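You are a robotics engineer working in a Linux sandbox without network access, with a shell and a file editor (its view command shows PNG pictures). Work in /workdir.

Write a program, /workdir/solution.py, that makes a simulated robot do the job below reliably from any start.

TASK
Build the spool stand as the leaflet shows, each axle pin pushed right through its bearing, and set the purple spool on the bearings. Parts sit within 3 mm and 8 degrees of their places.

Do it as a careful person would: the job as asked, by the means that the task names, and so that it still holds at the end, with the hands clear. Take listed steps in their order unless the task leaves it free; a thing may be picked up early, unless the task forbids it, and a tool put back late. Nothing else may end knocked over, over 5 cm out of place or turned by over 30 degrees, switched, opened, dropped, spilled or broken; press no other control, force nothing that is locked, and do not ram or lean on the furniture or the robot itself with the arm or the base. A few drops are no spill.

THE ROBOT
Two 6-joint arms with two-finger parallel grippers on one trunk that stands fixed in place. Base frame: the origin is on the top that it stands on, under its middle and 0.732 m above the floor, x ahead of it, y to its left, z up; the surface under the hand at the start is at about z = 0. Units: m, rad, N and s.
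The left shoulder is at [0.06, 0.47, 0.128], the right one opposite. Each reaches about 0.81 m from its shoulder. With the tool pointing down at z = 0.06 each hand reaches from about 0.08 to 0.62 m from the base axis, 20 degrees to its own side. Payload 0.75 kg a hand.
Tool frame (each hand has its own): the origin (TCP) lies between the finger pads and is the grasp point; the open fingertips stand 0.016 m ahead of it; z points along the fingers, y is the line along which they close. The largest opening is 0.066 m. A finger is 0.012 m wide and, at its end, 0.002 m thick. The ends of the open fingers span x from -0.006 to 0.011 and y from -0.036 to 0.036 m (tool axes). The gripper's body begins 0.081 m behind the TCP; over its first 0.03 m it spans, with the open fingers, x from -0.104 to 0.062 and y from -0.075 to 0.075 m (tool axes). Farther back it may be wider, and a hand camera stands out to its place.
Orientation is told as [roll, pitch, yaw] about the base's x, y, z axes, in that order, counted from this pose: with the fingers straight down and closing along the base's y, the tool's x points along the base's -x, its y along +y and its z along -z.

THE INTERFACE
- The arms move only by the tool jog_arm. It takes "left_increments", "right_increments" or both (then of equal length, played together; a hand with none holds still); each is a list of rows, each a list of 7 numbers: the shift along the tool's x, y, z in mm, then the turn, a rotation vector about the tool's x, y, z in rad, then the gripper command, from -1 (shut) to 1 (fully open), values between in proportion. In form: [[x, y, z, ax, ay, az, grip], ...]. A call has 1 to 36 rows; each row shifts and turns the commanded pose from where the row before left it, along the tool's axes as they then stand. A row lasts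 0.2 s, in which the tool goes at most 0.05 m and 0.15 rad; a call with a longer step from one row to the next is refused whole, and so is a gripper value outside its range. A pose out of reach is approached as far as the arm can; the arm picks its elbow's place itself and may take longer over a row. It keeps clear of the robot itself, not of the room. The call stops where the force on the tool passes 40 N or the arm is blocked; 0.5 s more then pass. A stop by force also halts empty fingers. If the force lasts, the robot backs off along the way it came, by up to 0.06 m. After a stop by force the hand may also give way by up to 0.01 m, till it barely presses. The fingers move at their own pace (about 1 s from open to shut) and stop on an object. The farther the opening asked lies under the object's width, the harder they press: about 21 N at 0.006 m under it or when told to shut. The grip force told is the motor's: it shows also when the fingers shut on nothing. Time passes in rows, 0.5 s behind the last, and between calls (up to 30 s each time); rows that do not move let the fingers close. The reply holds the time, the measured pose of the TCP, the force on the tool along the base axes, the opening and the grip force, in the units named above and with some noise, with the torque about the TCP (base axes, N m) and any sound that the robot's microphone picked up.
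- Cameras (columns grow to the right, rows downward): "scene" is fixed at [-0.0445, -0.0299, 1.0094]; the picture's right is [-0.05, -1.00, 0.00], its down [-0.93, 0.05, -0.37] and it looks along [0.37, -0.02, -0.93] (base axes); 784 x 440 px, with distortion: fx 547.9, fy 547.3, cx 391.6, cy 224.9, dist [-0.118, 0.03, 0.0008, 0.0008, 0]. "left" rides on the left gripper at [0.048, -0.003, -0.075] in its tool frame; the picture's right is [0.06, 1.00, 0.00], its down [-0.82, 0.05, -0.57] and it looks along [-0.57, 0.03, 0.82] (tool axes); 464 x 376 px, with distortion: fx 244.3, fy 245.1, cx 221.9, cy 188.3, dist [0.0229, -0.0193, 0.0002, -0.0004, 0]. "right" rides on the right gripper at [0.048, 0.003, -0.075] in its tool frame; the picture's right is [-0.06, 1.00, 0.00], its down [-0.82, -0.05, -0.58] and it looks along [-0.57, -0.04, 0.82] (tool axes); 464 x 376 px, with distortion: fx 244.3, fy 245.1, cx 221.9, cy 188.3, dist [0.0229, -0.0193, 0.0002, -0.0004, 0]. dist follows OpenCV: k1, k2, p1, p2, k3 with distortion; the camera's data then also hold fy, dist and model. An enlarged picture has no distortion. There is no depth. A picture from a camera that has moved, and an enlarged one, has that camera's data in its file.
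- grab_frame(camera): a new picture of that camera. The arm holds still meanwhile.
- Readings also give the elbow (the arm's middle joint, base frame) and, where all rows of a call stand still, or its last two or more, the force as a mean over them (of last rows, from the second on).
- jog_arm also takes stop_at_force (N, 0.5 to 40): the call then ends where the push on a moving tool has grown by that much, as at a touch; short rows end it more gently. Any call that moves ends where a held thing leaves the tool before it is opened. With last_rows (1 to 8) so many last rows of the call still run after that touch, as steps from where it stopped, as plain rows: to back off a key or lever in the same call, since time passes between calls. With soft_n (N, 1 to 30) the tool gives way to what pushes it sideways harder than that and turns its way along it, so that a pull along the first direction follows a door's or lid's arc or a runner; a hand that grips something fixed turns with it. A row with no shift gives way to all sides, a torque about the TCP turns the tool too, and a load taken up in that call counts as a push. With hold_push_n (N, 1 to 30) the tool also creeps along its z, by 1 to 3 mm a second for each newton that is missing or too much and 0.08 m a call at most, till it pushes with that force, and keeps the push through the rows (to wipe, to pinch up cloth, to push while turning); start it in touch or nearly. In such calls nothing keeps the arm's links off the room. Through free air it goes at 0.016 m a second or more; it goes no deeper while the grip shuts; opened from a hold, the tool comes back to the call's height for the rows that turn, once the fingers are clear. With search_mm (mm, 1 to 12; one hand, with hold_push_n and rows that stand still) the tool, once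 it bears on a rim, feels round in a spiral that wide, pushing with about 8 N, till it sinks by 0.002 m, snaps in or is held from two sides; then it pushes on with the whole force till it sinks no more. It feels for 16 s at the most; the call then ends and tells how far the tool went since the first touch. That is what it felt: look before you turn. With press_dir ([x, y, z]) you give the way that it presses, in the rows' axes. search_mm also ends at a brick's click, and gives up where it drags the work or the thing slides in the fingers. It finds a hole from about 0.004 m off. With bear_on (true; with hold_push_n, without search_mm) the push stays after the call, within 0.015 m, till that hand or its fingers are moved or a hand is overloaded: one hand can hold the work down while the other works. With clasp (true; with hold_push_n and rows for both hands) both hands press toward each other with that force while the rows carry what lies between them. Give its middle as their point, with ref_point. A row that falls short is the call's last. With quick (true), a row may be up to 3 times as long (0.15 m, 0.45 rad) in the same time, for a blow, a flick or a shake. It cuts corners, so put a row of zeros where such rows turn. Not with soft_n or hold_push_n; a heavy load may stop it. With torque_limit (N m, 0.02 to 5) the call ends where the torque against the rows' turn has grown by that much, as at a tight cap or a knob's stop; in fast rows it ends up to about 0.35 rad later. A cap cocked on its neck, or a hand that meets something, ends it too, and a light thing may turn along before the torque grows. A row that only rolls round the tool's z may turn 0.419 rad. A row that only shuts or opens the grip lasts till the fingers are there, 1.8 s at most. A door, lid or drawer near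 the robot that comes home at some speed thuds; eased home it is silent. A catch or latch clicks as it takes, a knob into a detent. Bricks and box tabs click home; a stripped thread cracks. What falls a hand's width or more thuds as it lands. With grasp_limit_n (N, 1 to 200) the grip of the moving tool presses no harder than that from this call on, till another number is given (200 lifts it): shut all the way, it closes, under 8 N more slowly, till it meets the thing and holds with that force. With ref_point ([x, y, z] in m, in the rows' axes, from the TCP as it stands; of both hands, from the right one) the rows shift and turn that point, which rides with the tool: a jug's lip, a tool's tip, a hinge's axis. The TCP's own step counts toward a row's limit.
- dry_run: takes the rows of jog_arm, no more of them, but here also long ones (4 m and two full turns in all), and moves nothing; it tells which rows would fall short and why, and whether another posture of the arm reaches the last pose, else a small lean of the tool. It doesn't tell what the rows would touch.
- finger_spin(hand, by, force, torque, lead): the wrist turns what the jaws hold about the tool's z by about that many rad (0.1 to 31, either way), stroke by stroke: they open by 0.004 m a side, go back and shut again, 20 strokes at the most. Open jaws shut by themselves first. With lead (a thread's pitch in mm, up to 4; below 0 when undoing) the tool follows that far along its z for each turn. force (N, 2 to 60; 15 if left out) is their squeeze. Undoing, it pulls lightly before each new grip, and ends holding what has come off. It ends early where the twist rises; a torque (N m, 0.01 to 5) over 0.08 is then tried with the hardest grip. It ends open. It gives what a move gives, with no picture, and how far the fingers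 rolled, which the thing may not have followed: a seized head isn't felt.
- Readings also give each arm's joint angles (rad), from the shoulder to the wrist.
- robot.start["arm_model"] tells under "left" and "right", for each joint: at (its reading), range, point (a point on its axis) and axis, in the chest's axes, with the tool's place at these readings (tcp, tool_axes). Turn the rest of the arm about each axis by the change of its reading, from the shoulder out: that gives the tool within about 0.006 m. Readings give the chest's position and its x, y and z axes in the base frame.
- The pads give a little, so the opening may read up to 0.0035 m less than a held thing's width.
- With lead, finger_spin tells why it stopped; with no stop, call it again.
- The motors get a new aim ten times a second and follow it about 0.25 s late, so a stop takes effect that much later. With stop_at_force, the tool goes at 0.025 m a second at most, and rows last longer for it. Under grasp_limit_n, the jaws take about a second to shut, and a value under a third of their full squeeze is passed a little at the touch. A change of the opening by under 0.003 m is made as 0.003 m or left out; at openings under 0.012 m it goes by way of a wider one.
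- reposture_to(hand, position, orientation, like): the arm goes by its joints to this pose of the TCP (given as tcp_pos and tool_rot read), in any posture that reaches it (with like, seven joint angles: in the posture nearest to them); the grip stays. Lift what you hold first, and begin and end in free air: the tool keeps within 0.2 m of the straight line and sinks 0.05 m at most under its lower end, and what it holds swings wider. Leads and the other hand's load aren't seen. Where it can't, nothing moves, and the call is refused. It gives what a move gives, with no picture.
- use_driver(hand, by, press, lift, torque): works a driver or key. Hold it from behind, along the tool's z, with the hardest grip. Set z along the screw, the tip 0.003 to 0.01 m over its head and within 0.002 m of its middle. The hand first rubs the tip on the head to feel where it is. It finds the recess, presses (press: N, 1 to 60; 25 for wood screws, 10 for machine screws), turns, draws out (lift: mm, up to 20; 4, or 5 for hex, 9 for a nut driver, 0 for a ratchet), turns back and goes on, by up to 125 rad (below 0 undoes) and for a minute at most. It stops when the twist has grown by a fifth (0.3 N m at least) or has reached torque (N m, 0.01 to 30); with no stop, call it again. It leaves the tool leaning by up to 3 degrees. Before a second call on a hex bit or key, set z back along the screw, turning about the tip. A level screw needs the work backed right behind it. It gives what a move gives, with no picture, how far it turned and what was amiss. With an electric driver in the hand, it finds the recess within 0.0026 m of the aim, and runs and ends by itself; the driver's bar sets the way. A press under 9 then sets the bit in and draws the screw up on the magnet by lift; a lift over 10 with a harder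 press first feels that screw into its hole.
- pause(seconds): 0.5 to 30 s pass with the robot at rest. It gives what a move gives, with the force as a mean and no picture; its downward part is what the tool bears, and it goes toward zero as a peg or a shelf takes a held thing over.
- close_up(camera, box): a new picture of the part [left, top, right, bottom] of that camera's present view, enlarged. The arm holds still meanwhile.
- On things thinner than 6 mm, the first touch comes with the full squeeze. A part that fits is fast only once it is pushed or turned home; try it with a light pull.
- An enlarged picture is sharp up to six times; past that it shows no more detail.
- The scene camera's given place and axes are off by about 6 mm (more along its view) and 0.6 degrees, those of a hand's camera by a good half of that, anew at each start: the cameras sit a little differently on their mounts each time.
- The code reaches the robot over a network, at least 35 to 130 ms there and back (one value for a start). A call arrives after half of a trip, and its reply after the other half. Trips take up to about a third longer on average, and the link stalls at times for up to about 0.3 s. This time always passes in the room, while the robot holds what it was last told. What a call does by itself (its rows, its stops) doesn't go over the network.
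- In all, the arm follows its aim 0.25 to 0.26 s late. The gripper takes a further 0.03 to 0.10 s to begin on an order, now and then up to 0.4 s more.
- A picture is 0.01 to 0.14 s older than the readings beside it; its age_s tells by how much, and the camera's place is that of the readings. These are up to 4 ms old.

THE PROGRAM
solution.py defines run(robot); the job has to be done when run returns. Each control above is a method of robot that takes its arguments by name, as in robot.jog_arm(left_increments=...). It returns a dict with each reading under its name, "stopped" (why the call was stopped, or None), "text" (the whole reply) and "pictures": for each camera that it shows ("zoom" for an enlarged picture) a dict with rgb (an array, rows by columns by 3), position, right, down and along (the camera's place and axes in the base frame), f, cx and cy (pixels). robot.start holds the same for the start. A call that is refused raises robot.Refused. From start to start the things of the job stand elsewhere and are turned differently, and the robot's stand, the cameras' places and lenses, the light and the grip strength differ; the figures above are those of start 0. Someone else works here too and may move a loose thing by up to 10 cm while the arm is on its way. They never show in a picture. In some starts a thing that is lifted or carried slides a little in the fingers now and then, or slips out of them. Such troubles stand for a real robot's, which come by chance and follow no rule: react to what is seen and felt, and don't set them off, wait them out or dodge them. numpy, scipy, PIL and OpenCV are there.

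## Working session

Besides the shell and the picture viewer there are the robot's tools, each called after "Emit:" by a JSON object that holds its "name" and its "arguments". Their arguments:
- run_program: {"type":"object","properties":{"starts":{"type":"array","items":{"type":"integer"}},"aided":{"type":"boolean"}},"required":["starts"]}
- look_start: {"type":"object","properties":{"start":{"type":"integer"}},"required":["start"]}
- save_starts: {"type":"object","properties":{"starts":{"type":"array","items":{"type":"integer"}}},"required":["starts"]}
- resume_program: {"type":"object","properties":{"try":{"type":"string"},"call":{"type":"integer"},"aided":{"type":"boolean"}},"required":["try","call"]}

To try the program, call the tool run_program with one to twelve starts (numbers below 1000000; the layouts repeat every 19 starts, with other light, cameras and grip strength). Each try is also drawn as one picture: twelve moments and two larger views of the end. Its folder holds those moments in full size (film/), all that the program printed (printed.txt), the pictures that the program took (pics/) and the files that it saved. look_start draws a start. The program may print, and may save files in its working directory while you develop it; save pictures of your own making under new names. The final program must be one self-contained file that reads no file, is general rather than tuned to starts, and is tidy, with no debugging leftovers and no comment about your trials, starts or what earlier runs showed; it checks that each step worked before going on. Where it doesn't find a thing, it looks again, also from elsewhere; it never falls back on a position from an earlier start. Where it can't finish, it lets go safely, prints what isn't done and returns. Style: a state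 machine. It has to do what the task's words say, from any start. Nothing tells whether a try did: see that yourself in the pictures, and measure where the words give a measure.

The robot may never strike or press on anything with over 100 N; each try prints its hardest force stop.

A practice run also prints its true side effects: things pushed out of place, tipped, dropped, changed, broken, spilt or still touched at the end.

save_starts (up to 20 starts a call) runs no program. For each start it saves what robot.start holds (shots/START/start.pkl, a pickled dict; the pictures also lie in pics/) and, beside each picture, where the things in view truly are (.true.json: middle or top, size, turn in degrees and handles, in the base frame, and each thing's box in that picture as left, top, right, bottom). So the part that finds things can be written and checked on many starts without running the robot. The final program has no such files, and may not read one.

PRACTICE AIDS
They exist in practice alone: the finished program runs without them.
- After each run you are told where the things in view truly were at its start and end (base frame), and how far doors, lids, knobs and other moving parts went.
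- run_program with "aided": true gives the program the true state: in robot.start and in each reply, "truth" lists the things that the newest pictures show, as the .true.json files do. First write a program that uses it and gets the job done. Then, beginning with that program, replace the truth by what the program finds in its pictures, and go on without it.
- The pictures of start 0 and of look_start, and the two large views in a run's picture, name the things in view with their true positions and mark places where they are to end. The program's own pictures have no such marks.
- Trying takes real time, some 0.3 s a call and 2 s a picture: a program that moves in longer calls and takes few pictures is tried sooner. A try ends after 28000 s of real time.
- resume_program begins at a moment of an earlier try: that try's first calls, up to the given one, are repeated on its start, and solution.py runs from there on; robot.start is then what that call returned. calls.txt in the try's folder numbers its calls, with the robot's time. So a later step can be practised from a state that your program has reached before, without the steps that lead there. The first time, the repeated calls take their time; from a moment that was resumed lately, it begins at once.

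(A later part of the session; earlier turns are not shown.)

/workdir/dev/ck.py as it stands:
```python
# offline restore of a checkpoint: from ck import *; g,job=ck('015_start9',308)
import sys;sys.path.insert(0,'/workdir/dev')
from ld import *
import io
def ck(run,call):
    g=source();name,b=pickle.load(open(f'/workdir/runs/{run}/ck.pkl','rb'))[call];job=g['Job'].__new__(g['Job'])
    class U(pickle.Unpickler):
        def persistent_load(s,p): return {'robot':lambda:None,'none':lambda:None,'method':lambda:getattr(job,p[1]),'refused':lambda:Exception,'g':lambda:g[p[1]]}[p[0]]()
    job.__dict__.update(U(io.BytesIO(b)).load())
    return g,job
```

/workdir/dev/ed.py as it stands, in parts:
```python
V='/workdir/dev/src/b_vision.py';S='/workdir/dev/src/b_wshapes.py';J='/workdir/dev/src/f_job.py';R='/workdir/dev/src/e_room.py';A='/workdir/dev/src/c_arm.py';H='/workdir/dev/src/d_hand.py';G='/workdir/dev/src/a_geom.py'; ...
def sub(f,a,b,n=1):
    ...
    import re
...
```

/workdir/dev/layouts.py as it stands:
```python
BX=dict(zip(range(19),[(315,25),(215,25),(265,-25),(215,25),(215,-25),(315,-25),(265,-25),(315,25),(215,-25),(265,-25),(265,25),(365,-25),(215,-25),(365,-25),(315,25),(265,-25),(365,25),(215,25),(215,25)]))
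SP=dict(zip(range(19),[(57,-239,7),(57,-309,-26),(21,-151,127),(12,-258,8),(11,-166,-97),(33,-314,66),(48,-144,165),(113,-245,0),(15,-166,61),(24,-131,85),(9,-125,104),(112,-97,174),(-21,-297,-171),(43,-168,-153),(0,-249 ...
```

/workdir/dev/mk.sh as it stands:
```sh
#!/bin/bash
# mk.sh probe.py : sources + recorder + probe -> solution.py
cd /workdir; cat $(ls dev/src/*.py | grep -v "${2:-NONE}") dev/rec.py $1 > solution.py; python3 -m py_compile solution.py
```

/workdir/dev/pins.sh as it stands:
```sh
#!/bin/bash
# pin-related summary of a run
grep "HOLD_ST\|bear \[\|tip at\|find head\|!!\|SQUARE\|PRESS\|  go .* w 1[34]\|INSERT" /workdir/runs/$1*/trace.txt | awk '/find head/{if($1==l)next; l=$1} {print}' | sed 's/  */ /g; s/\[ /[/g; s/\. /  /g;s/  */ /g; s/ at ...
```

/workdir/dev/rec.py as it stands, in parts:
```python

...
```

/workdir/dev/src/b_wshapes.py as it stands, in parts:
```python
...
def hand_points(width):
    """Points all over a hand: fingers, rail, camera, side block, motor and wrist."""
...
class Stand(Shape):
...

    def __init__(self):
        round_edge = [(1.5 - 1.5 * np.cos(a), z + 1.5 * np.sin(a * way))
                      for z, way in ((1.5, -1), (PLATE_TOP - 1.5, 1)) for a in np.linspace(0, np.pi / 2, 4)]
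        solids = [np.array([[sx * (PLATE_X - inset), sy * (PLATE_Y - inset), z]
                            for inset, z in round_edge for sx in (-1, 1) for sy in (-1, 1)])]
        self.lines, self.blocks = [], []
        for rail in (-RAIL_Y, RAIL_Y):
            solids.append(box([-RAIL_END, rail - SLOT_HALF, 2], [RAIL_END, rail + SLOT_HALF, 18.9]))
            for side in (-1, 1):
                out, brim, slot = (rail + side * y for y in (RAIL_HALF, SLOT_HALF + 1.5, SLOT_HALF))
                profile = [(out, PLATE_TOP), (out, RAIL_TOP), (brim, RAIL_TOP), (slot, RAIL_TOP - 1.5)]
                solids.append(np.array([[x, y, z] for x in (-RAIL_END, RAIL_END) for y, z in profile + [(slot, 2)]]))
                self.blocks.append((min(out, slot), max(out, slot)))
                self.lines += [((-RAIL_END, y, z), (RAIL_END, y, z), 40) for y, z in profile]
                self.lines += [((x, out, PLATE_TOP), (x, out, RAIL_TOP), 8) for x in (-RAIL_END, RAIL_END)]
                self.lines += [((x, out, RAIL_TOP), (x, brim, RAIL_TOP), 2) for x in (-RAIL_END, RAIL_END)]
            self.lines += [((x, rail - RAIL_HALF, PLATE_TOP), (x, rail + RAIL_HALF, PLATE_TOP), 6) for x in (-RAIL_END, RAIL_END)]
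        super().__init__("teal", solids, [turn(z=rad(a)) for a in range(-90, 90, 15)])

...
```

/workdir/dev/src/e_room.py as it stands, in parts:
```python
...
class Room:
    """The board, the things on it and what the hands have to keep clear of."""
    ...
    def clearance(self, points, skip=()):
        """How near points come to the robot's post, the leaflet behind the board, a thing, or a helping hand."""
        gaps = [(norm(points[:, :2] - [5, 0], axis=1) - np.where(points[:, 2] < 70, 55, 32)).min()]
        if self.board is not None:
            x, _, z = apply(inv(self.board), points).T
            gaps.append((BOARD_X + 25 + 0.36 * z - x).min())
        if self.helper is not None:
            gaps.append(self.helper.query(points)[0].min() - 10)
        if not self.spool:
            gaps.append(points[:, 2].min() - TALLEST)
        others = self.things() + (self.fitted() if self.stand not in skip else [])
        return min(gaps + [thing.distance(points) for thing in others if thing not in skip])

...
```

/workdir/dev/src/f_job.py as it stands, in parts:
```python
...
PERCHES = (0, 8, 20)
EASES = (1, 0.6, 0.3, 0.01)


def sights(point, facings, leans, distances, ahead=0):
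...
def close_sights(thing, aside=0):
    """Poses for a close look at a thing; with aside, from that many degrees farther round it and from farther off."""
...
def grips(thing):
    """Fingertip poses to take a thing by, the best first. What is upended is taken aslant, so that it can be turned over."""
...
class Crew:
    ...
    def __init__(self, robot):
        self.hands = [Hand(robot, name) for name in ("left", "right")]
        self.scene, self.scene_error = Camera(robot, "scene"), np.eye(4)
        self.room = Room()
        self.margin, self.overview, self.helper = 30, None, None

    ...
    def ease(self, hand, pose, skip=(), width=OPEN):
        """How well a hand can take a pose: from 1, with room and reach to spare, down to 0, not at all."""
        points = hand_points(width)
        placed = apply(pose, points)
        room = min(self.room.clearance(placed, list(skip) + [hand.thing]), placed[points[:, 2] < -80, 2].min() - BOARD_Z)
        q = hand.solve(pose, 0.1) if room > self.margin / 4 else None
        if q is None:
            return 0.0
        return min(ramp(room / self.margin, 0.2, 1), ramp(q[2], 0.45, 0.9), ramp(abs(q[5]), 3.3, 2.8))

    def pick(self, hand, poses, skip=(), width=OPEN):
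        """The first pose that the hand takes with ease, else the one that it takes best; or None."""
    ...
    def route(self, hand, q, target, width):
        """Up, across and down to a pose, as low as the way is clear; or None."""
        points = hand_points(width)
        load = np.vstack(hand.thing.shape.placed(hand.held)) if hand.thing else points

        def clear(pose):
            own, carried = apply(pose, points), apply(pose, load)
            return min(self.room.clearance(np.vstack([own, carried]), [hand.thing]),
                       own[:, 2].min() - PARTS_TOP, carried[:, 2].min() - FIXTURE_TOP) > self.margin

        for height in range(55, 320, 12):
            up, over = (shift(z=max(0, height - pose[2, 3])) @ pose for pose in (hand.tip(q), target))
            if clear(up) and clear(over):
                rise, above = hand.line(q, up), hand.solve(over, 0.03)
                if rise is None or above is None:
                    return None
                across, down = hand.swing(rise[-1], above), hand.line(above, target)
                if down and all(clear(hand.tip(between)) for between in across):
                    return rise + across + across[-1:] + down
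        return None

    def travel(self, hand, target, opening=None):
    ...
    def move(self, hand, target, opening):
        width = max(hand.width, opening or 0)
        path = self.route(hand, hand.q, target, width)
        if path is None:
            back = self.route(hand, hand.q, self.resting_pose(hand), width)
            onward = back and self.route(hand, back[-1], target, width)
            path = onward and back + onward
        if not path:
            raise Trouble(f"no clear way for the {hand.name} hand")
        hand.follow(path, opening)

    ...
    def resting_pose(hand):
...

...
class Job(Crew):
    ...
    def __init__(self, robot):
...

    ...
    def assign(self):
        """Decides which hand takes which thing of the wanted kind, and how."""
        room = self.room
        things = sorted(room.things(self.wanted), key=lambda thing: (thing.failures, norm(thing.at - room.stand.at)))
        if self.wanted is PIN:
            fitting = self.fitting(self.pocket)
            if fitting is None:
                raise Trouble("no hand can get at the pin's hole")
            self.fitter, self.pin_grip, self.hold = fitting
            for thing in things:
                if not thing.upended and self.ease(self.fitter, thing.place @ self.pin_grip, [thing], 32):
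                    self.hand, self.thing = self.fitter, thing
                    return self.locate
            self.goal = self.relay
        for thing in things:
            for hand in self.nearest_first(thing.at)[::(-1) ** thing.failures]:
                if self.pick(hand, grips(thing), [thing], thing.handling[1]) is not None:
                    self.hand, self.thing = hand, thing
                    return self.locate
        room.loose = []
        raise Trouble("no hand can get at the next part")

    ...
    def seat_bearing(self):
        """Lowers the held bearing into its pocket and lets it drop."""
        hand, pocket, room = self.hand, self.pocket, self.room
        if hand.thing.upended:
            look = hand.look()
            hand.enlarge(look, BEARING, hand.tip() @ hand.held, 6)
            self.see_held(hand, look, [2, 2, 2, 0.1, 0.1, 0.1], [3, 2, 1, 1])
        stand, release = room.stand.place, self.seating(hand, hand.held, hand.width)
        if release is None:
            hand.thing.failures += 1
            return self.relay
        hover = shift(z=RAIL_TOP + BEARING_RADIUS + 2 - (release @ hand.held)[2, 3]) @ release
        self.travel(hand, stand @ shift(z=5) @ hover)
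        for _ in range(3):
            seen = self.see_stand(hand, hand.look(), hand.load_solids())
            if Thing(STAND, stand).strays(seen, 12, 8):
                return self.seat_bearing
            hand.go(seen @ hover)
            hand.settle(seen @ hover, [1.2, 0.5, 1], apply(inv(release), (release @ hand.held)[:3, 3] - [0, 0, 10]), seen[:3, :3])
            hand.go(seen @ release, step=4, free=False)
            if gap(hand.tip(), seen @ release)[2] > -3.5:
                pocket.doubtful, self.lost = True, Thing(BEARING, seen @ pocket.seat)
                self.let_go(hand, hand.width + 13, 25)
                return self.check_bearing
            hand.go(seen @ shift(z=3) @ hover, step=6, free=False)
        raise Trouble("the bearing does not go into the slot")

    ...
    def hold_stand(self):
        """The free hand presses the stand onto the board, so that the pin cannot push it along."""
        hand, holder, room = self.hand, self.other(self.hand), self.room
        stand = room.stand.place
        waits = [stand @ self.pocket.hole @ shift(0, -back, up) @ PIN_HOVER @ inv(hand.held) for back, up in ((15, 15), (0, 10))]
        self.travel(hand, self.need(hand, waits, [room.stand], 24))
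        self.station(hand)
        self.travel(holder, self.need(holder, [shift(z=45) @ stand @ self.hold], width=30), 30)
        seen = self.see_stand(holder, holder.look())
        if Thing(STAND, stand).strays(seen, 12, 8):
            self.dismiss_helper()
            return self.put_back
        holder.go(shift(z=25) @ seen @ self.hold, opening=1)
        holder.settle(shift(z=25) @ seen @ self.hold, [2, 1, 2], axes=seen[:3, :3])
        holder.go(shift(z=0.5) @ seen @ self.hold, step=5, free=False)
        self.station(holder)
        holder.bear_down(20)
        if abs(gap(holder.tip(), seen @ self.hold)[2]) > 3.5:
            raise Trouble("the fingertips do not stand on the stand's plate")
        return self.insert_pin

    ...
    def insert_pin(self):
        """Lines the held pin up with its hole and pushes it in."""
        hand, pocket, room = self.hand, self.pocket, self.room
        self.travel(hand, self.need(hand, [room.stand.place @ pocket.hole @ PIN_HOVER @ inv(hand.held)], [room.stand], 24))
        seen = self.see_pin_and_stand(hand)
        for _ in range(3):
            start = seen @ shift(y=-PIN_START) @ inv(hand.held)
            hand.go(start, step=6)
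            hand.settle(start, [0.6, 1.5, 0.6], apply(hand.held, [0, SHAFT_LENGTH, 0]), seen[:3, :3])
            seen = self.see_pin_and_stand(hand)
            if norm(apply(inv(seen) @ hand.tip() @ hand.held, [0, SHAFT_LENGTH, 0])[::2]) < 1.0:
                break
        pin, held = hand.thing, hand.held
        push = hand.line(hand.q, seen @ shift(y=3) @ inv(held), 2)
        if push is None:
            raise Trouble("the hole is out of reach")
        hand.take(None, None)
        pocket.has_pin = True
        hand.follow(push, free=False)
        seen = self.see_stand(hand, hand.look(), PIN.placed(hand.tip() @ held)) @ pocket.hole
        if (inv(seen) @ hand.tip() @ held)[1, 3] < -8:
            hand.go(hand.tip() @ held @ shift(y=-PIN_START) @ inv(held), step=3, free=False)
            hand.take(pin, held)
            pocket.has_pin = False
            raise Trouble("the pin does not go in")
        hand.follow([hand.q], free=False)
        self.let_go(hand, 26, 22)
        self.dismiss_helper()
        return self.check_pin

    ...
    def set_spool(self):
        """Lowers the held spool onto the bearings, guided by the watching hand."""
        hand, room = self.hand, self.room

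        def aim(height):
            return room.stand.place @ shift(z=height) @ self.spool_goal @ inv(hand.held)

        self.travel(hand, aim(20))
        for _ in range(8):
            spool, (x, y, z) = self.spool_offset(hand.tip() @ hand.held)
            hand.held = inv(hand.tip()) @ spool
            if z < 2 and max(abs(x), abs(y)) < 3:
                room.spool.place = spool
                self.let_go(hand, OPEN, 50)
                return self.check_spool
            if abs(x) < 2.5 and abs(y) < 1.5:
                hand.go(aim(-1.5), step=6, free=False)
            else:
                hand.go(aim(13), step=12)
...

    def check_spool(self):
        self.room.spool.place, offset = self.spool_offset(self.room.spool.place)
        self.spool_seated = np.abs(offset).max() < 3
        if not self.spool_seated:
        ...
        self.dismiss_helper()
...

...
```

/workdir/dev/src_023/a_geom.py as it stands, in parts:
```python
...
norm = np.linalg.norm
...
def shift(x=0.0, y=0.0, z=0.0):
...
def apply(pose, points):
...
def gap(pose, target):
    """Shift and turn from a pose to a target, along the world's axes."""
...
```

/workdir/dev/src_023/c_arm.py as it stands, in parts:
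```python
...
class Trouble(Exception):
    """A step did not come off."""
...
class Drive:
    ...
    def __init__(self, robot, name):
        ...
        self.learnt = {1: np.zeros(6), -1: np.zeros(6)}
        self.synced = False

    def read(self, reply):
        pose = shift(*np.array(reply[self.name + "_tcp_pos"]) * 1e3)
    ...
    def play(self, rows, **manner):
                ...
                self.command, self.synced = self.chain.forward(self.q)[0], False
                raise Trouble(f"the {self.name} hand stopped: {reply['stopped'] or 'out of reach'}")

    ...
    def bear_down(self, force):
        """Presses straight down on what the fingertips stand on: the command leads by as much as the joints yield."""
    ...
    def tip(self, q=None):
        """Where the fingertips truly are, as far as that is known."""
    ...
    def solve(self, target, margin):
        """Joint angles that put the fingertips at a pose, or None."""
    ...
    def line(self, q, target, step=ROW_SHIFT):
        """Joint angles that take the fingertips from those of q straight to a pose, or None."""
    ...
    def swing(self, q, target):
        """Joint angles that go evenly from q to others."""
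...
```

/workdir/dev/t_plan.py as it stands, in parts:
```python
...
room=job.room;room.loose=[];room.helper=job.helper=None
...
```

```bash
cd /workdir/dev; export OMP_NUM_THREADS=1; cat > /tmp/e.py <<'X'
import sys;sys.path.insert(0,'/workdir/dev')
from ed import *
sub(R,'''    def __init__(self):
        self.board =''','''    def __init__(self, shoulders):
        self.columns = [([5, 0], 70, 55, 32)] + [(shoulder[:2], 190, 85, 45) for shoulder in shoulders]
        self.board =''')
sub(R,'''        """How near points come to the robot's post, the leaflet behind the board, a thing, or a helping hand."""
        gaps = [(norm(points[:, :2] - [5, 0], axis=1) - np.where(points[:, 2] < 70, 55, 32)).min()]
''','''        """How near points come to the robot's post and shoulders, the leaflet behind the board, a thing, or a helping hand."""
        gaps = [(norm(points[:, :2] - centre, axis=1) - np.where(points[:, 2] < step, foot, shaft)).min()
                for centre, step, foot, shaft in self.columns]
''')
sub(J,'self.room = Room()','self.room = Room([hand.shoulder for hand in self.hands])')
sub(J,'''        if q is None:
            return 0.0
''','''        if q is None:
            return 0.0
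        if any(np.all(np.abs(gap(pose, other)) < [25, 25, 45, 0.15, 0.15, 0.3]) for other in hand.shunned):
            return EASES[-1]
''')
sub(J,'''        for height in range(55, 320, 12):
            up, over = (shift(z=max(0, height - pose[2, 3])) @ pose for pose in (hand.tip(q), target))
            if clear(up) and clear(over):
                rise, above = hand.line(q, up), hand.solve(over, 0.03)
                if rise is None or above is None:
                    return None
                across, down = hand.swing(rise[-1], above), hand.line(above, target)
                if down and all(clear(hand.tip(between)) for between in across):
                    return rise + across + across[-1:] + down
        return None
''','''        for first in ([], [0], [1, 2, 3, 4, 5]):
            for height in range(55, 320, 12):
                up, over = (shift(z=max(0, height - pose[2, 3])) @ pose for pose in (hand.tip(q), target))
                if clear(up) and clear(over):
                    rise, above = hand.line(q, up), hand.solve(over, 0.03)
                    if rise is None or above is None:
                        break
                    via = np.where(np.isin(range(6), first), above, rise[-1])
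                    across, down = hand.swing(rise[-1], via)[1:] + hand.swing(via, above)[1:], hand.line(above, target)
                    if down and all(clear(hand.tip(between)) for between in across):
                        return rise + across + across[-1:] + down
        return None
''')
sub(J,'''        """Up, across and down to a pose, as low as the way is clear; or None."""''','''        """Up, across and down to a pose, as low as the way is clear, if need be with some joints first; or None."""''')
sub(J,'''        if not path:
            raise''','''        if not path:
            hand.shunned.append(target)
            raise''')
sub(A,'''        self.synced = False

    def read''','''        self.synced, self.shunned = False, []

    def read''')
sub(A,'''                raise Trouble(f"the {self.name} hand stopped''','''                self.shunned += [] if "left the tool" in reply["text"] else [self.tip()]
                raise Trouble(f"the {self.name} hand stopped''')
sub(J,'''self.ease(self.fitter, thing.place @ self.pin_grip, [thing], 32):''','''self.ease(self.fitter, thing.place @ self.pin_grip, [thing], 32) > EASES[-1]:''')
sub(J,'''        """How well a hand can take a pose: from 1, with room and reach to spare, down to 0, not at all."""''','''        """How well a hand can take a pose: 1 with room and reach to spare, little where it was once stopped, 0 not at all."""''')
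sub(J,'''            if z < 2 and max(abs(x), abs(y)) < 3:''','''            if np.all(np.abs([x, y, z]) < SPOOL_SLACK):''')
sub(J,'np.abs(offset).max() < 3','np.all(np.abs(offset) < SPOOL_SLACK)')
sub(J,'EASES = (1, 0.6, 0.3, 0.01)\n','EASES = (1, 0.6, 0.3, 0.01)\nSPOOL_SLACK = (4, 3.3, 4)\n')
sub(J,'holder.bear_down(20)','holder.bear_down(28)')
sub(J,'''        for _ in range(3):
            start = seen @''','''        for slack in (0.7, 0.8, 0.9, 1.0):
            start = seen @''')
sub(J,'[::2]) < 1.0:','[::2]) < slack:')
X
python3 /tmp/e.py; cat >> ck.py <<'X'
_ck=ck
def ck(run,call):
    g,job=_ck(run,call)
    for h in job.hands:
        if not hasattr(h,'shunned'): h.shunned=[]
    if not hasattr(job.room,'columns'): job.room.columns=g['Room']([h.shoulder for h in job.hands]).columns
    return g,job
X
cat > /tmp/a.py <<'X'
from ck import *
g,job=ck('024_start4',146);globals().update({k:v for k,v in g.items() if k[0]!='_'})
h=job.hand;room=job.room;th=job.thing
pose=job.pick(h,close_sights(th));r=job.route(h,h.q,pose,66);print(len(r),[round(room.clearance(apply(h.tip(q),hand_points(66)))) for q in r])
r=job.route(h,r[-1],job.resting_pose(h),66);print(len(r))
g,job=ck('024_start1',317);globals().update({k:v for k,v in g.items() if k[0]!='_'})
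h=job.hand;room=job.room;th=job.thing
print(job.assign().__name__,job.goal.__name__,job.hand.name)
p=job.pick(h,close_sights(th));print(p.round(2),job.ease(h,p));p=job.pick(h,grips(th),[th],32);print(p.round(2),job.ease(h,p,[th],32))
X
python3 - <<'X'
import sys;sys.path.insert(0,'/workdir/dev');exec(open('/tmp/a.py').read())
X
python3 t_plan.py | head -5
```

```text
30 [120, 118, 120, 120, 109, 99, 97, 98, 95, 100, 110, 108, 106, 105, 108, 100, 86, 81, 85, 94, 86, 85, 88, 88, 74, 64, 52, 35, 35, 27]
30
locate relay left
[[ -0.94   0.01  -0.34 126.96]
 [  0.01   1.     0.   314.91]
 [  0.34   0.    -0.94  46.51]
 [  0.     0.     0.     1.  ]] 1.0
[[  0.94  -0.01  -0.34 109.58]
 [ -0.01  -1.     0.   315.03]
 [ -0.34   0.    -0.94  16.32]
 [  0.     0.     0.     1.  ]] 1.0
0 315 25 False ['r2h23 e0.4', 'r0h0 e1.0', 'l0h0 e1.0', 'l0h14 e1.0'] 0.3
1 215 25 False ['r0h0 e1.0', 'r0h0 e1.0', 'l0h0 e1.0', 'l0h0 e1.0'] 0.1
2 265 -25 True ['r1h2 e1.0', 'r1h1 e1.0', 'l0h0 e1.0', 'l0h0 e1.0'] 0.1
3 215 25 False ['r1h2 e1.0', 'r1h1 e0.8', 'l0h7 e1.0', 'l0h6 e1.0'] 0.2
4 215 -25 True ['r1h2 e1.0', 'r1h1 e0.9', 'l0h0 e1.0', 'l0h0 e1.0'] 0.9
```

```bash
cd /workdir; dev/mk.sh dev/dbg.py
```

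```text
(no output)
```

Emit:
{"name": "run_program", "arguments": {"starts": [1,4,7,10,12,13,14,16,17,18]}}

```text
start 1: the program ran to its end; ended at 594 s after 340 calls; force stops 0; side effects: none; picture: runs/025_start1/film.png
truly, at the start (base frame, m): ball bearing middle [0.284, 0.315, 0.02], turned 0.0 degrees; axle pin middle [0.171, 0.315, 0.017], turned -90.0 degrees; ball bearing middle [0.284, 0.267, 0.02], turned 0.0 degrees; axle pin middle [0.171, 0.263, 0.017], turned -90.0 degrees; ball bearing middle [0.284, 0.219, 0.02], turned 0.0 degrees; axle pin middle [0.171, 0.211, 0.017], turned -90.0 degrees; ball bearing middle [0.284, 0.171, 0.02], turned 0.0 degrees; axle pin middle [0.171, 0.159, 0.017], turned -90.0 degrees; small filament spool middle [0.272, -0.284, 0.079], turned -26.0 degrees
truly, at the end (base frame, m): ball bearing middle [0.252, 0.051, 0.026], turned 178.0 degrees; axle pin middle [0.18, 0.058, 0.026], turned 179.0 degrees; ball bearing middle [0.179, 0.005, 0.026], turned 0.0 degrees; axle pin middle [0.252, 0.058, 0.026], turned 180.0 degrees; axle pin middle [0.179, -0.002, 0.026], turned 0.0 degrees; ball bearing middle [0.18, 0.051, 0.026], turned 0.0 degrees; axle pin middle [0.252, -0.003, 0.026], turned 0.0 degrees; small filament spool middle [0.216, 0.028, 0.098], turned -90.0 degrees
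The stand is built and the spool is on it.
calls 340

start 4: the program ran to its end; ended at 853 s after 498 calls; force stops 0; side effects: none; picture: runs/025_start4/film.png
truly, at the start (base frame, m): ball bearing middle [0.284, 0.265, 0.02], turned 0.0 degrees; axle pin middle [0.171, 0.265, 0.017], turned -90.0 degrees; ball bearing middle [0.284, 0.217, 0.02], turned 0.0 degrees; axle pin middle [0.171, 0.213, 0.017], turned -90.0 degrees; ball bearing middle [0.284, 0.169, 0.02], turned 0.0 degrees; axle pin middle [0.171, 0.161, 0.017], turned -90.0 degrees; ball bearing middle [0.284, 0.121, 0.02], turned 0.0 degrees; axle pin middle [0.171, 0.109, 0.017], turned -90.0 degrees; small filament spool middle [0.226, -0.191, 0.079], turned -97.0 degrees; spool stand leaflet middle [0.495, 0.014, 0.133], turned -89.0 degrees; stand base middle [0.215, -0.025, 0.022], turned -90.0 degrees; stand kit board middle [0.225, -0.025, 0.009], turned -90.0 degrees
truly, at the end (base frame, m): ball bearing middle [0.189, -0.008, 0.026], turned -2.0 degrees; axle pin middle [0.187, -0.062, 0.026], turned -1.0 degrees; ball bearing middle [0.262, -0.01, 0.026], turned -3.0 degrees; axle pin middle [0.26, -0.064, 0.026], turned -1.0 degrees; ball bearing middle [0.188, -0.055, 0.026], turned -1.0 degrees; axle pin middle [0.189, -0.001, 0.026], turned 179.0 degrees; axle pin middle [0.262, -0.003, 0.026], turned 178.0 degrees; small filament spool middle [0.225, -0.033, 0.098], turned -92.0 degrees
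Trouble in grasp: no clear way for the right hand
Trouble in grasp: no clear way for the right hand
Trouble in insert_pin: the pin does not go in
Trouble in insert_pin: the pin does not go in
The stand is built and the spool is on it.
calls 498

start 7: the program ran to its end; ended at 681 s after 399 calls; force stops 0; side effects: none; picture: runs/025_start7/film.png
truly, at the start (base frame, m): ball bearing middle [0.384, 0.315, 0.02], turned 0.0 degrees; axle pin middle [0.271, 0.315, 0.017], turned -90.0 degrees; ball bearing middle [0.384, 0.267, 0.02], turned 0.0 degrees; axle pin middle [0.271, 0.263, 0.017], turned -90.0 degrees; ball bearing middle [0.384, 0.219, 0.02], turned 0.0 degrees; axle pin middle [0.271, 0.211, 0.017], turned -90.0 degrees; ball bearing middle [0.384, 0.171, 0.02], turned 0.0 degrees; axle pin middle [0.271, 0.159, 0.017], turned -90.0 degrees; small filament spool middle [0.428, -0.22, 0.079], turned 0.0 degrees; stand base middle [0.315, 0.025, 0.022], turned -90.0 degrees; stand kit board middle [0.325, 0.025, 0.009], turned -90.0 degrees; spool stand leaflet middle [0.595, 0.012, 0.133], turned -92.0 degrees
truly, at the end (base frame, m): axle pin middle [0.287, 0.055, 0.026], turned 179.0 degrees; ball bearing middle [0.359, 0.0, 0.026], turned 0.0 degrees; axle pin middle [0.359, 0.054, 0.026], turned 179.0 degrees; ball bearing middle [0.286, 0.048, 0.026], turned 0.0 degrees; axle pin middle [0.286, -0.006, 0.026], turned -1.0 degrees; ball bearing middle [0.359, 0.047, 0.026], turned 179.0 degrees; axle pin middle [0.359, -0.007, 0.026], turned 0.0 degrees; small filament spool middle [0.322, 0.023, 0.098], turned -91.0 degrees
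Trouble in insert_pin: the pin does not go in
The stand is built and the spool is on it.
calls 399

start 10: the program ran to its end; ended at 611 s after 361 calls; force stops 0; side effects: none; picture: runs/025_start10/film.png
truly, at the start (base frame, m): ball bearing middle [0.334, 0.315, 0.02], turned 0.0 degrees; axle pin middle [0.221, 0.315, 0.017], turned -90.0 degrees; ball bearing middle [0.334, 0.267, 0.02], turned 0.0 degrees; axle pin middle [0.221, 0.263, 0.017], turned -90.0 degrees; ball bearing middle [0.334, 0.219, 0.02], turned 0.0 degrees; axle pin middle [0.221, 0.211, 0.017], turned -90.0 degrees; ball bearing middle [0.334, 0.171, 0.02], turned 0.0 degrees; axle pin middle [0.221, 0.159, 0.017], turned -90.0 degrees; small filament spool middle [0.274, -0.1, 0.079], turned 104.0 degrees
truly, at the end (base frame, m): ball bearing middle [0.236, -0.002, 0.026], turned 5.0 degrees; axle pin middle [0.231, 0.051, 0.026], turned -175.0 degrees; axle pin middle [0.304, 0.057, 0.026], turned -175.0 degrees; ball bearing middle [0.232, 0.044, 0.026], turned 5.0 degrees; axle pin middle [0.237, -0.01, 0.026], turned 5.0 degrees; ball bearing middle [0.305, 0.05, 0.026], turned 2.0 degrees; axle pin middle [0.309, -0.003, 0.026], turned 5.0 degrees; small filament spool middle [0.27, 0.025, 0.098], turned 94.0 degrees
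Trouble in insert_pin: the pin does not go in
The stand is built and the spool is on it.
calls 361

start 12: the program ran to its end; ended at 897 s after 686 calls; force stops 0; side effects: none; picture: runs/025_start12/film.png
truly, at the start (base frame, m): ball bearing middle [0.284, 0.265, 0.02], turned 0.0 degrees; axle pin middle [0.171, 0.265, 0.017], turned -90.0 degrees; ball bearing middle [0.284, 0.217, 0.02], turned 0.0 degrees; axle pin middle [0.171, 0.213, 0.017], turned -90.0 degrees; ball bearing middle [0.284, 0.169, 0.02], turned 0.0 degrees; axle pin middle [0.171, 0.161, 0.017], turned -90.0 degrees; ball bearing middle [0.284, 0.121, 0.02], turned 0.0 degrees; axle pin middle [0.171, 0.109, 0.017], turned -90.0 degrees; small filament spool middle [0.194, -0.322, 0.079], turned -171.0 degrees; stand base middle [0.215, -0.025, 0.022], turned -90.0 degrees; stand kit board middle [0.225, -0.025, 0.009], turned -90.0 degrees; spool stand leaflet middle [0.498, -0.042, 0.133], turned -89.0 degrees
truly, at the end (base frame, m): ball bearing middle [0.181, -0.006, 0.026], turned -1.0 degrees; axle pin middle [0.181, 0.001, 0.026], turned 180.0 degrees; ball bearing middle [0.254, -0.007, 0.026], turned -2.0 degrees; axle pin middle [0.254, 0.0, 0.026], turned 180.0 degrees; ball bearing middle [0.181, -0.053, 0.026], turned 0.0 degrees; axle pin middle [0.181, -0.06, 0.026], turned 0.0 degrees; axle pin middle [0.254, -0.06, 0.026], turned 0.0 degrees; small filament spool middle [0.217, -0.028, 0.098], turned -91.0 degrees
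Trouble in grasp: the left hand stopped: stopped in row 5 (left hand): the held thing left the tool; the commanded pose is now the measured one
Trouble in check_spool: the spool does not sit on the bearings
Not done: 1 spool not in place.
calls 686

start 13: the program ran to its end; ended at 665 s after 379 calls; force stops 0; side effects: none; picture: runs/025_start13/film.png
truly, at the start (base frame, m): ball bearing middle [0.434, 0.265, 0.02], turned 0.0 degrees; axle pin middle [0.321, 0.265, 0.017], turned -90.0 degrees; ball bearing middle [0.434, 0.217, 0.02], turned 0.0 degrees; axle pin middle [0.321, 0.213, 0.017], turned -90.0 degrees; ball bearing middle [0.434, 0.169, 0.02], turned 0.0 degrees; axle pin middle [0.321, 0.161, 0.017], turned -90.0 degrees; ball bearing middle [0.434, 0.121, 0.02], turned 0.0 degrees; axle pin middle [0.321, 0.109, 0.017], turned -90.0 degrees; small filament spool middle [0.408, -0.193, 0.079], turned -153.0 degrees; stand base middle [0.365, -0.025, 0.022], turned -90.0 degrees; stand kit board middle [0.375, -0.025, 0.009], turned -90.0 degrees; spool stand leaflet middle [0.647, 0.028, 0.133], turned -91.0 degrees
truly, at the end (base frame, m): ball bearing middle [0.332, -0.004, 0.026], turned 1.0 degrees; axle pin middle [0.332, 0.003, 0.026], turned 180.0 degrees; ball bearing middle [0.405, -0.004, 0.026], turned -175.0 degrees; axle pin middle [0.405, 0.003, 0.026], turned 180.0 degrees; axle pin middle [0.332, -0.058, 0.026], turned 0.0 degrees; axle pin middle [0.405, -0.058, 0.026], turned 0.0 degrees; small filament spool middle [0.368, -0.028, 0.098], turned 89.0 degrees
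The stand is built and the spool is on it.
calls 379

start 14: the program ran to its end; ended at 618 s after 350 calls; force stops 0; side effects: none; picture: runs/025_start14/film.png
truly, at the start (base frame, m): ball bearing middle [0.384, 0.315, 0.02], turned 0.0 degrees; axle pin middle [0.271, 0.315, 0.017], turned -90.0 degrees; ball bearing middle [0.384, 0.267, 0.02], turned 0.0 degrees; axle pin middle [0.271, 0.263, 0.017], turned -90.0 degrees; ball bearing middle [0.384, 0.219, 0.02], turned 0.0 degrees; axle pin middle [0.271, 0.211, 0.017], turned -90.0 degrees; ball bearing middle [0.384, 0.171, 0.02], turned 0.0 degrees; axle pin middle [0.271, 0.159, 0.017], turned -90.0 degrees; small filament spool middle [0.315, -0.224, 0.079], turned -14.0 degrees; stand base middle [0.315, 0.025, 0.022], turned -90.0 degrees; stand kit board middle [0.325, 0.025, 0.009], turned -90.0 degrees; spool stand leaflet middle [0.592, -0.011, 0.133], turned -89.0 degrees
truly, at the end (base frame, m): ball bearing middle [0.281, 0.047, 0.026], turned -179.0 degrees; axle pin middle [0.281, 0.054, 0.026], turned -180.0 degrees; ball bearing middle [0.354, 0.048, 0.026], turned 0.0 degrees; axle pin middle [0.281, -0.006, 0.026], turned 0.0 degrees; axle pin middle [0.354, 0.055, 0.026], turned -180.0 degrees; axle pin middle [0.354, -0.006, 0.026], turned 0.0 degrees; small filament spool middle [0.318, 0.024, 0.098], turned -89.0 degrees
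The stand is built and the spool is on it.
calls 350

start 16: the program ran to its end; ended at 491 s after 282 calls; force stops 3, the hardest at 41 N; side effects: none; picture: runs/025_start16/film.png
truly, at the start (base frame, m): ball bearing middle [0.434, 0.315, 0.02], turned 0.0 degrees; axle pin middle [0.321, 0.315, 0.017], turned -90.0 degrees; ball bearing middle [0.434, 0.267, 0.02], turned 0.0 degrees; axle pin middle [0.321, 0.263, 0.017], turned -90.0 degrees; ball bearing middle [0.434, 0.219, 0.02], turned 0.0 degrees; axle pin middle [0.321, 0.211, 0.017], turned -90.0 degrees; ball bearing middle [0.434, 0.171, 0.02], turned 0.0 degrees; axle pin middle [0.321, 0.159, 0.017], turned -90.0 degrees; small filament spool middle [0.378, -0.242, 0.079], turned -161.0 degrees; stand base middle [0.365, 0.025, 0.022], turned -90.0 degrees; stand kit board middle [0.375, 0.025, 0.009], turned -90.0 degrees; spool stand leaflet middle [0.635, 0.041, 0.133], turned -90.0 degrees
truly, at the end (base frame, m): ball bearing middle [0.296, 0.085, 0.026], turned 6.0 degrees; axle pin middle [0.322, 0.315, 0.017], turned -90.0 degrees; ball bearing middle [0.368, 0.092, 0.026], turned 7.0 degrees; axle pin middle [0.312, -0.018, 0.017], turned 0.0 degrees; ball bearing middle [0.301, 0.038, 0.026], turned 6.0 degrees; axle pin middle [0.258, 0.102, 0.017], turned 7.0 degrees; ball bearing middle [0.373, 0.046, 0.026], turned 7.0 degrees; axle pin middle [0.273, -0.061, 0.017], turned -180.0 degrees; small filament spool middle [0.493, -0.439, 0.07], turned -163.0 degrees
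Trouble in grasp: the fingers did not get down to the part
Trouble in grasp: the fingers did not get down to the part
Trouble in grasp: the fingers did not get down to the part
Trouble in grasp: the fingers did not get down to the part
Trouble in grasp: the right hand stopped: stopped in row 3 (right hand): the force on the tool passed its limit at 40 N (the readings are from after the stop); the commanded pose is now the measured one
Trouble in grasp: the right hand stopped: stopped in row 4 (right hand): the force on the tool passed its limit at 41 N (the readings are from after the stop); the commanded pose is now the measured one
Trouble in grasp: the right hand stopped: stopped in row 3 (right hand): the force on the tool passed its limit at 40 N (the readings are from after the stop); the commanded pose is now the measured one
Not done: 4 pin(s), 1 spool not in place.
calls 282

start 17: the program ran to its end; ended at 803 s after 479 calls; force stops 0; side effects: none; picture: runs/025_start17/film.png
truly, at the start (base frame, m): ball bearing middle [0.284, 0.315, 0.02], turned 0.0 degrees; axle pin middle [0.171, 0.315, 0.017], turned -90.0 degrees; ball bearing middle [0.284, 0.267, 0.02], turned 0.0 degrees; axle pin middle [0.171, 0.263, 0.017], turned -90.0 degrees; ball bearing middle [0.284, 0.219, 0.02], turned 0.0 degrees; axle pin middle [0.171, 0.211, 0.017], turned -90.0 degrees; ball bearing middle [0.284, 0.171, 0.02], turned 0.0 degrees; axle pin middle [0.171, 0.159, 0.017], turned -90.0 degrees; small filament spool middle [0.27, -0.14, 0.079], turned -14.0 degrees
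truly, at the end (base frame, m): ball bearing middle [0.184, 0.043, 0.026], turned 175.0 degrees; axle pin middle [0.185, 0.05, 0.026], turned 176.0 degrees; ball bearing middle [0.257, 0.039, 0.026], turned -3.0 degrees; axle pin middle [0.257, 0.045, 0.026], turned 176.0 degrees; ball bearing middle [0.181, -0.004, 0.026], turned -1.0 degrees; axle pin middle [0.181, -0.011, 0.026], turned -4.0 degrees; small filament spool middle [0.219, 0.016, 0.098], turned -94.0 degrees
Trouble in grasp: the left hand stopped: out of reach
Trouble in set_spool: the spool does not get down to the bearings
The stand is built and the spool is on it.
calls 479

start 18: the program ran to its end; ended at 622 s after 382 calls; force stops 0; side effects: none; picture: runs/025_start18/film.png
truly, at the start (base frame, m): ball bearing middle [0.284, 0.315, 0.02], turned 0.0 degrees; axle pin middle [0.171, 0.315, 0.017], turned -90.0 degrees; ball bearing middle [0.284, 0.267, 0.02], turned 0.0 degrees; axle pin middle [0.171, 0.263, 0.017], turned -90.0 degrees; ball bearing middle [0.284, 0.219, 0.02], turned 0.0 degrees; axle pin middle [0.171, 0.211, 0.017], turned -90.0 degrees; ball bearing middle [0.284, 0.171, 0.02], turned 0.0 degrees; axle pin middle [0.171, 0.159, 0.017], turned -90.0 degrees; small filament spool middle [0.32, -0.239, 0.079], turned -83.0 degrees; stand base middle [0.215, 0.025, 0.022], turned -90.0 degrees; stand kit board middle [0.225, 0.025, 0.009], turned -90.0 degrees; spool stand leaflet middle [0.494, 0.023, 0.133], turned -91.0 degrees
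truly, at the end (base frame, m): ball bearing middle [0.188, 0.033, 0.026], turned 27.0 degrees; axle pin middle [0.171, 0.315, 0.017], turned -90.0 degrees; ball bearing middle [0.273, 0.024, 0.026], turned -153.0 degrees; axle pin middle [0.171, 0.263, 0.017], turned -90.0 degrees; ball bearing middle [0.251, 0.066, 0.026], turned 27.0 degrees; axle pin middle [0.171, 0.211, 0.017], turned -90.0 degrees; ball bearing middle [0.208, -0.009, 0.026], turned 27.0 degrees; axle pin middle [0.126, -0.054, 0.017], turned 30.0 degrees; small filament spool middle [0.32, -0.239, 0.079], turned -83.0 degrees
Trouble in insert_pin: the pin does not go in
Trouble in insert_pin: the pin does not go in
Trouble in hold_stand: the fingertips do not stand on the stand's plate
Trouble in insert_pin: the pin does not go in
Trouble in insert_pin: the stand is not to be seen where it was
Trouble in insert_pin: the pin does not go in
Trouble in insert_pin: the pin does not go in
Not done: 4 pin(s), 1 spool not in place.
calls 382
```

```bash
cd /workdir; dev/pins.sh 025_start18 140 | head -70
```

```text
127 go [-0.2 0.5 -0.4 0.1 0.1 -0.2] w 13.9 [0.7 -2.1 1.3]
129 go [0.4 0.5 -4 0.2 0.1 0.1] w 13.9 [-1.6 10.9 -2.2]
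140 go [0.2 1 1.2 0.2 -0.1 0.2] w 13.9 [-0.2 1.4 -1.3]
140 HOLD_STAND right t 220.6
146 bear [1.8 -2.2 15.1] [0.88, -1.77, 13.24] [210.8 61.2 14.6]
146 INSERT_PIN right t 234.6
149  [-0.2 -11.1 -2.3] tip at hole [2.1 -12.8 2.4] [-0.1 -0.4 -0.1]
153  [-0.2 -11.2 -2.2] tip at hole [1.4 -4.2 0.1] [0.7 -0.5 -0.2]
160  [-0.2 -11.2 -2.1] tip at hole [1.3 -3.7 0.1] [0.6 -0.1 -0.4]
164  [-0.2 -11.2 -2.1] tip at hole [1.3 -3.5 0.3] [0.5 -0.3 0.2]
167  [-0.2 -11.2 -2.1] tip at hole [0.4 -5.3 -0.5] [-0.3 -0.2 0.2]
170 go [0.1 -0.3 1.3 0 -0 0 ] w 13.9 [1.7 5.4 -2.9]
170 !! Trouble('the pin does not go in')
172 go [-0.1 -0.4 1 -0.1 -0 -0.1] w 13.9 [2.3 6.5 -1.5]
173 bear [-0.3 0.7 -1.4] [0.5, 1.57, -0.81] [210.6 62.6 14.8]
177 HOLD_STAND right t 
184 bear [-1.4 6.9 12.2] [-1.43, 4.76, 12.65] [211.3 61.3 14.8]
184 INSERT_PIN right t 284.8
187  [-0.3 -11.1 -2.1] tip at hole [-1.5 -11.3 2.7] [0.1 0.4 -0.7]
192  [-0.2 -11.2 -2.1] tip at hole [0.5 -3.2 0.2] [0.9 0.1 0 ]
195 go [-0.2 -0.8 -1.1 -0.1 -0 -0.1] w 13.9 [-1.1 -0.3 -1.4]
195 !! Trouble('the pin does not go in')
197 go [-0.6 -0.8 -0.6 -0.1 0.1 0.1] w 13.9 [4.5 7.5 -0.9]
198 bear [-2.4 4.6 -0.1] [-2.45, 4.68, -0.62] [211 61.9 15 ]
205 go [-0.6 -1.2 -1.5 0 0 0.1] w 13.9 [1 0.6 0.6]
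218 go [0.5 -0.7 0.3 0.1 0 0.2] w 13.9 [0.3 2.3 -4.1]
218 HOLD_STAND right t 338.1
224 bear [1.8 -1.8 4.5] [0.5, -1.03, 4.19] [215.2 56.7 19 ]
224 !! Trouble("the fingertips do not stand on the stand's plate")
226 go [-0 -1.2 0.6 -0.1 -0.2 0.3] w 13.9 [0.2 0.6 -2 ]
227 bear [2.6 -2.2 -2.4] [0.73, -0.67, -2.68] [215.5 57.8 16 ]
231 HOLD_STAND right t 
238 bear [-0.1 4.8 12 ] [-0.35, 2.57, 12.87] [215.9 53.2 15.5]
238 INSERT_PIN right t 380.1
241  [-0.2 -10.7 -2.5] tip at hole [-2.8 -11.5 2.5] [-0.1 -0.3 -0.8]
245  [-0.2 -10.7 -2.2] tip at hole [0.3 -4 0 ] [0.7 -0.7 0.1]
248 go [-2.2 -1 -0.6 -0.4 0.2 0.1] w 13.9 [1.2 1.4 -1.4]
248 !! Trouble('the pin does not go in')
250 go [-0.3 0.4 0.4 -0 0.1 0.4] w 13.9 [-4.2 -6.6 -3 ]
251 bear [0.3 1.8 -1.4] [-0.01, 2.1, -1.33] [215.9 53.6 16 ]
259 go [-0.5 0.2 -0.7 -0 -0 0.2] w 13.9 [0.2 -1.5 -2.1]
271 go [0.1 -0.3 -0.1 0 0.1 -0.1] w 13.9 [0.8 2.5 -1.5]
271 HOLD_STAND right t 433.2
278 bear [-0.4 -1.8 15.3] [0.97, -2.07, 14.34] [218.4 51.9 15.5]
278 INSERT_PIN right t 451.7
281  [-0.2 -11.2 -2.7] tip at hole [0.4 -12.1 2.7] [0.5 -0.9 -0.2]
286  [-0.2 -11.3 -2.6] tip at hole [0.1 -3.1 1 ] [0.5 0.4 -0.3]
289 !! Trouble('the stand is not to be seen where it was')
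291 go [0.6 0.2 -0.7 0.2 -0.1 -0.1] w 13.9 [-4.4 -6 -3.1]
292 bear [1.3 -6.4 -0.2] [0.89, -3.25, -0.55] [218.8 51.8 16 ]
297 HOLD_STAND right t 
305 bear [0.7 1.9 14 ] [1.01, 1.65, 13.88] [219.6 51.4 15.6]
305 INSERT_PIN right t 496.8
308  [-0.3 -11.2 -2.6] tip at hole [0.7 -14.4 2.2] [-0.2 -0.6 -1.8]
312  [-0.3 -11.3 -2.6] tip at hole [0.3 -3.4 0.9] [1 0.3 0.1]
316  [-0.3 -11.3 -2.6] tip at hole [1.1 -4.6 0.1] [0.3 0.2 -0.2]
320  [-0.3 -11.3 -2.6] tip at hole [0.9 -4.4 0.6] [-0.3 -0.2 -0.2]
324  [-0.3 -11.3 -2.6] tip at hole [0.8 -3.6 0.2] [-0.2 -0.4 0.2]
327 go [0.1 0.6 0.6 -0.2 0.2 -0.1] w 13.9 [0.1 -1.1 -1.7]
327 !! Trouble('the pin does not go in')
329 go [-0.4 0.2 0.2 -0.2 0.2 0.1] w 13.9 [-3.2 -4.6 -3 ]
330 bear [0 -2.3 0.3] [-0.63, 0.26, -0.16] [219.6 51.4 16.1]
339 go [0.8 0 -0.9 0 0.1 -0 ] w 13.9 [-1.6 -3.1 -0.7]
352 go [0.5 1.2 -0.5 -0.1 0 -0.1] w 13.9 [-2.1 -3.6 -2.9]
352 HOLD_STAND right t 564.2
360 bear [0.8 -2.4 16.9] [1.14, -2.54, 17.18] [218.7 51.8 15.4]
360 INSERT_PIN right t 583.9
363  [-0.2 -10.7 -2.1] tip at hole [-1.1 -13.1 2.9] [-0 -0.9 -1.4]
367  [-0.2 -10.8 -1.9] tip at hole [0.3 -3.9 1 ] [1.5 0 -0.1]
371  [-0.2 -10.8 -1.9] tip at hole [0.6 -3.2 0.2] [0.9 0.1 0.1]
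```

```bash
cd /workdir; for s in 1 4 7 10 12 13 14 17; do echo "== $s"; awk '/INSERT_PIN/{h=$3} /tip at hole/{t=$0} /find stand/{st=$0} /grip 26|does not go in/{ sub(/.*pin in hand/,"",t); s=st; sub(/.*moved/,"",s); print $1,h,t,"| stand",s, ($0~/does not/)?"FAIL":""}' runs/025_start$s/trace.txt | sed 's/  */ /g; s/\[ /[/g; s/\. /  /g;s/  */ /g; s/tip at hole//' | cut -c1-150; done
```

```text
== 1
168 right [-0.1 -9.8 -1.7]  [-0.1 -3.9 0.1] [-0.1 -0.2 -0.1] | stand [-0.2 0 0.2 -0.3 0.5 -0.1] 
219 right [-0.1 -9 -1.7]  [0 -4.3 -0.4] [0.3 -0 -0.1] | stand [0.5 0.4 -0.1 1 -1.1 -0.3] 
262 left [-0.1 -8.3 1.8]  [0.4 -3.3 -0.3] [-0.5 0.2 0.2] | stand [1 -0.9 -0.3 -0.3 0.1 -0.8] 
304 left [-0.1 -7.8 -2 ]  [0.4 -3.7 0 ] [-0.5 -0.5 -0.4] | stand [1.3 -0.5 0.5 -0.2 -0.1 0.3] 
== 4
231 right [-0.2 -10.7 -5.7]  [0.5 -5 0.5] [0.4 -0.3 0.3] | stand [2.2 4 0.1 -0.4 -0.2 3.5] FAIL
258 right [-0.2 -10.9 -6 ]  [0.2 -3.4 -0.4] [0.1 0.1 0.6] | stand [0.5 1.2 -0.2 0 0 0.9] 
324 right [-0.1 -9.5 -2.5]  [-0.2 -4.7 -0.2] [-0.5 -0.1 0.2] | stand [-0.3 0.1 0.8 0.3 -0 -0.2] 
375 left [-0.1 -10.1 -2.5]  [1.8 -2.7 0.6] [-0.4 -0.3 0.1] | stand [3.8 -4.7 0.4 0.2 -0.1 -4.5] FAIL
417 left [-0.1 -10.4 -3.1]  [0.6 -2.1 -0.2] [0.5 -0.3 0.2] | stand [0.2 -0.7 -0.1 -0.2 0 -0.4] 
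459 left [-0.1 -10.5 -3.1]  [0.4 -2 -0.2] [0.2 -0.2 0.2] | stand [0.5 -0.5 -0.3 -0.1 0.2 0.3] 
== 7
166 right [-0.1 -9.3 -3 ]  [0.7 -3 -0.3] [0.1 0.1 0.2] | stand [3.8 4.2 0.6 2.3 0.6 4.3] 
245 right [-0.2 -10.9 -2.5]  [0.9 -4.4 0.1] [-0.4 -0.3 -0.2] | stand [2.2 5.2 -0.3 0 -0.1 -3.1] FAIL
276 right [-0.2 -10.7 -3.2]  [0.5 -3.9 -0.3] [-0.2 0.2 -0.1] | stand [1 3.9 -0.1 -0.2 -0.1 -1.9] 
330 left [-0.1 -7.4 -2 ]  [-0.2 -1.8 -0.1] [-1 0.2 0.3] | stand [0.4 -0.7 -0.1 -0.2 -0.1 -0.6] 
365 left [-0.1 -9 -0.8]  [0.2 -2.5 -0.5] [-0.1 -0 0.2] | stand [-0.1 -1.9 -0.3 -0.9 -0.5 0.9] 
== 10
164 right [-0.1 -9.5 -3.1]  [0.7 -2.9 -0 ] [-0.2 -0.1 0.1] | stand [1.8 1.9 -0.5 -0 0.1 1.8] 
227 right [-0.1 -8.3 -2.3]  [-0.2 -3.3 -0.8] [0 0.1 -0.2] | stand [-0.4 0.3 0.5 -0.3 -0 -0.2] 
264 left [-0.1 -9.1 -3.2]  [-0.6 -3.7 -0.1] [-0.5 -0.3 0 ] | stand [0.6 -1 0.2 -0.4 -0.2 -1 ] 
298 left [-0.1 -7.7 -3 ]  [-0.6 -2.6 -0.1] [-0 -0.5 0.1] | stand [0.2 -5.8 -0.1 -0.8 -0.2 3.4] FAIL
329 left [-0.1 -7.5 -3.1]  [-0.4 -3.8 -0.4] [1.4 0.3 -0.2] | stand [0.5 -0 -1 0.7 -0.2 0.1] 
== 12
185 right [-0.1 -10.1 -1.4]  [-0.3 -3 0.2] [1 0.1 0.3] | stand [0.9 1.7 -0.8 0.5 0.4 1.5] 
244 right [-0.1 -9.9 -2.1]  [-0.2 -2.8 -0.2] [1.6 -0.3 0.1] | stand [0.4 0.8 -0.6 0.1 0.3 -0.7] 
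290 left [-0 -8.4 -3.1]  [0 -3.2 0.1] [-1.3 0.1 0.2] | stand [-0 -0.3 0.4 -0.1 -0.1 -0.1] 
326 left [-0.1 -8.5 -3 ]  [0.3 -1 -0.1] [0.2 -0.2 0.2] | stand [0.1 -0.2 -0.3 -0.3 -0.6 0.3] 
== 13
209 right [-0.2 -9.4 -3.3]  [-0.6 -4.1 0.1] [-0.2 -0.3 0.4] | stand [-0.2 0.3 -0.3 0 0 0.2] 
258 right [-0.1 -8.8 -2.7]  [-0.4 -2.5 -0 ] [-0.1 0.3 -0.2] | stand [0.7 0.2 -0 0.3 -0.2 -0.2] 
297 left [-0 -9.6 -3 ]  [0.1 -2.8 0.3] [2.7 0.2 0.1] | stand [0.2 -0.5 -0.6 -0.2 0.3 -0 ] 
346 left [-0.1 -10.4 -2.3]  [1.1 -3.5 0.3] [0.2 -0 -0.3] | stand [0.8 -0.1 -0.2 -0.1 0.1 0.1] 
== 14
165 right [-0.1 -9.7 -3.9]  [-0.7 -4.4 0.2] [-0.2 0.1 0 ] | stand [-0.5 0.2 0.2 0.2 0.4 -0.2] 
232 right [-0.1 -11.8 -1.4]  [-0.5 -4.5 -0.2] [-0.8 -0.2 0.2] | stand [-0.2 0.5 0.3 0.5 -0.2 -0.2] 
278 left [-0.1 -8.3 -2.6]  [-0.2 -2.7 0.4] [-1.5 -0.2 0.6] | stand [0.1 -0.5 -0.3 -0.3 -0.3 -0.3] 
318 left [-0.1 -7.9 -2.4]  [0.1 -3.4 0.5] [-0.9 0.5 0.2] | stand [0.4 -0.3 0.1 -0.3 -0.1 0.3] 
== 17
194 right [-0.2 -9.3 -2.4]  [-0.8 -3.4 0.1] [-0 -0.1 0.4] | stand [-0.5 -0.3 -0.5 -0.2 -0.1 0.1] 
273 right [-0.1 -9.9 -2.4]  [-0.6 -3.2 0.5] [-0.5 -0.2 -0.3] | stand [-0.1 0.2 0.1 0.1 -0.1 -0.4] 
318 left [0 -9.6 -2.4]  [1.3 -1.7 0.2] [0.3 0.1 -0 ] | stand [2.2 -3.3 -0.9 -0.6 0.3 -3 ] 
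397 left [-0 -10.3 -3 ]  [0.8 -3.3 -0.4] [-0.5 -0.3 -0.1] | stand [0.8 -0.8 -0.3 -0.5 0.3 0.7] 
```

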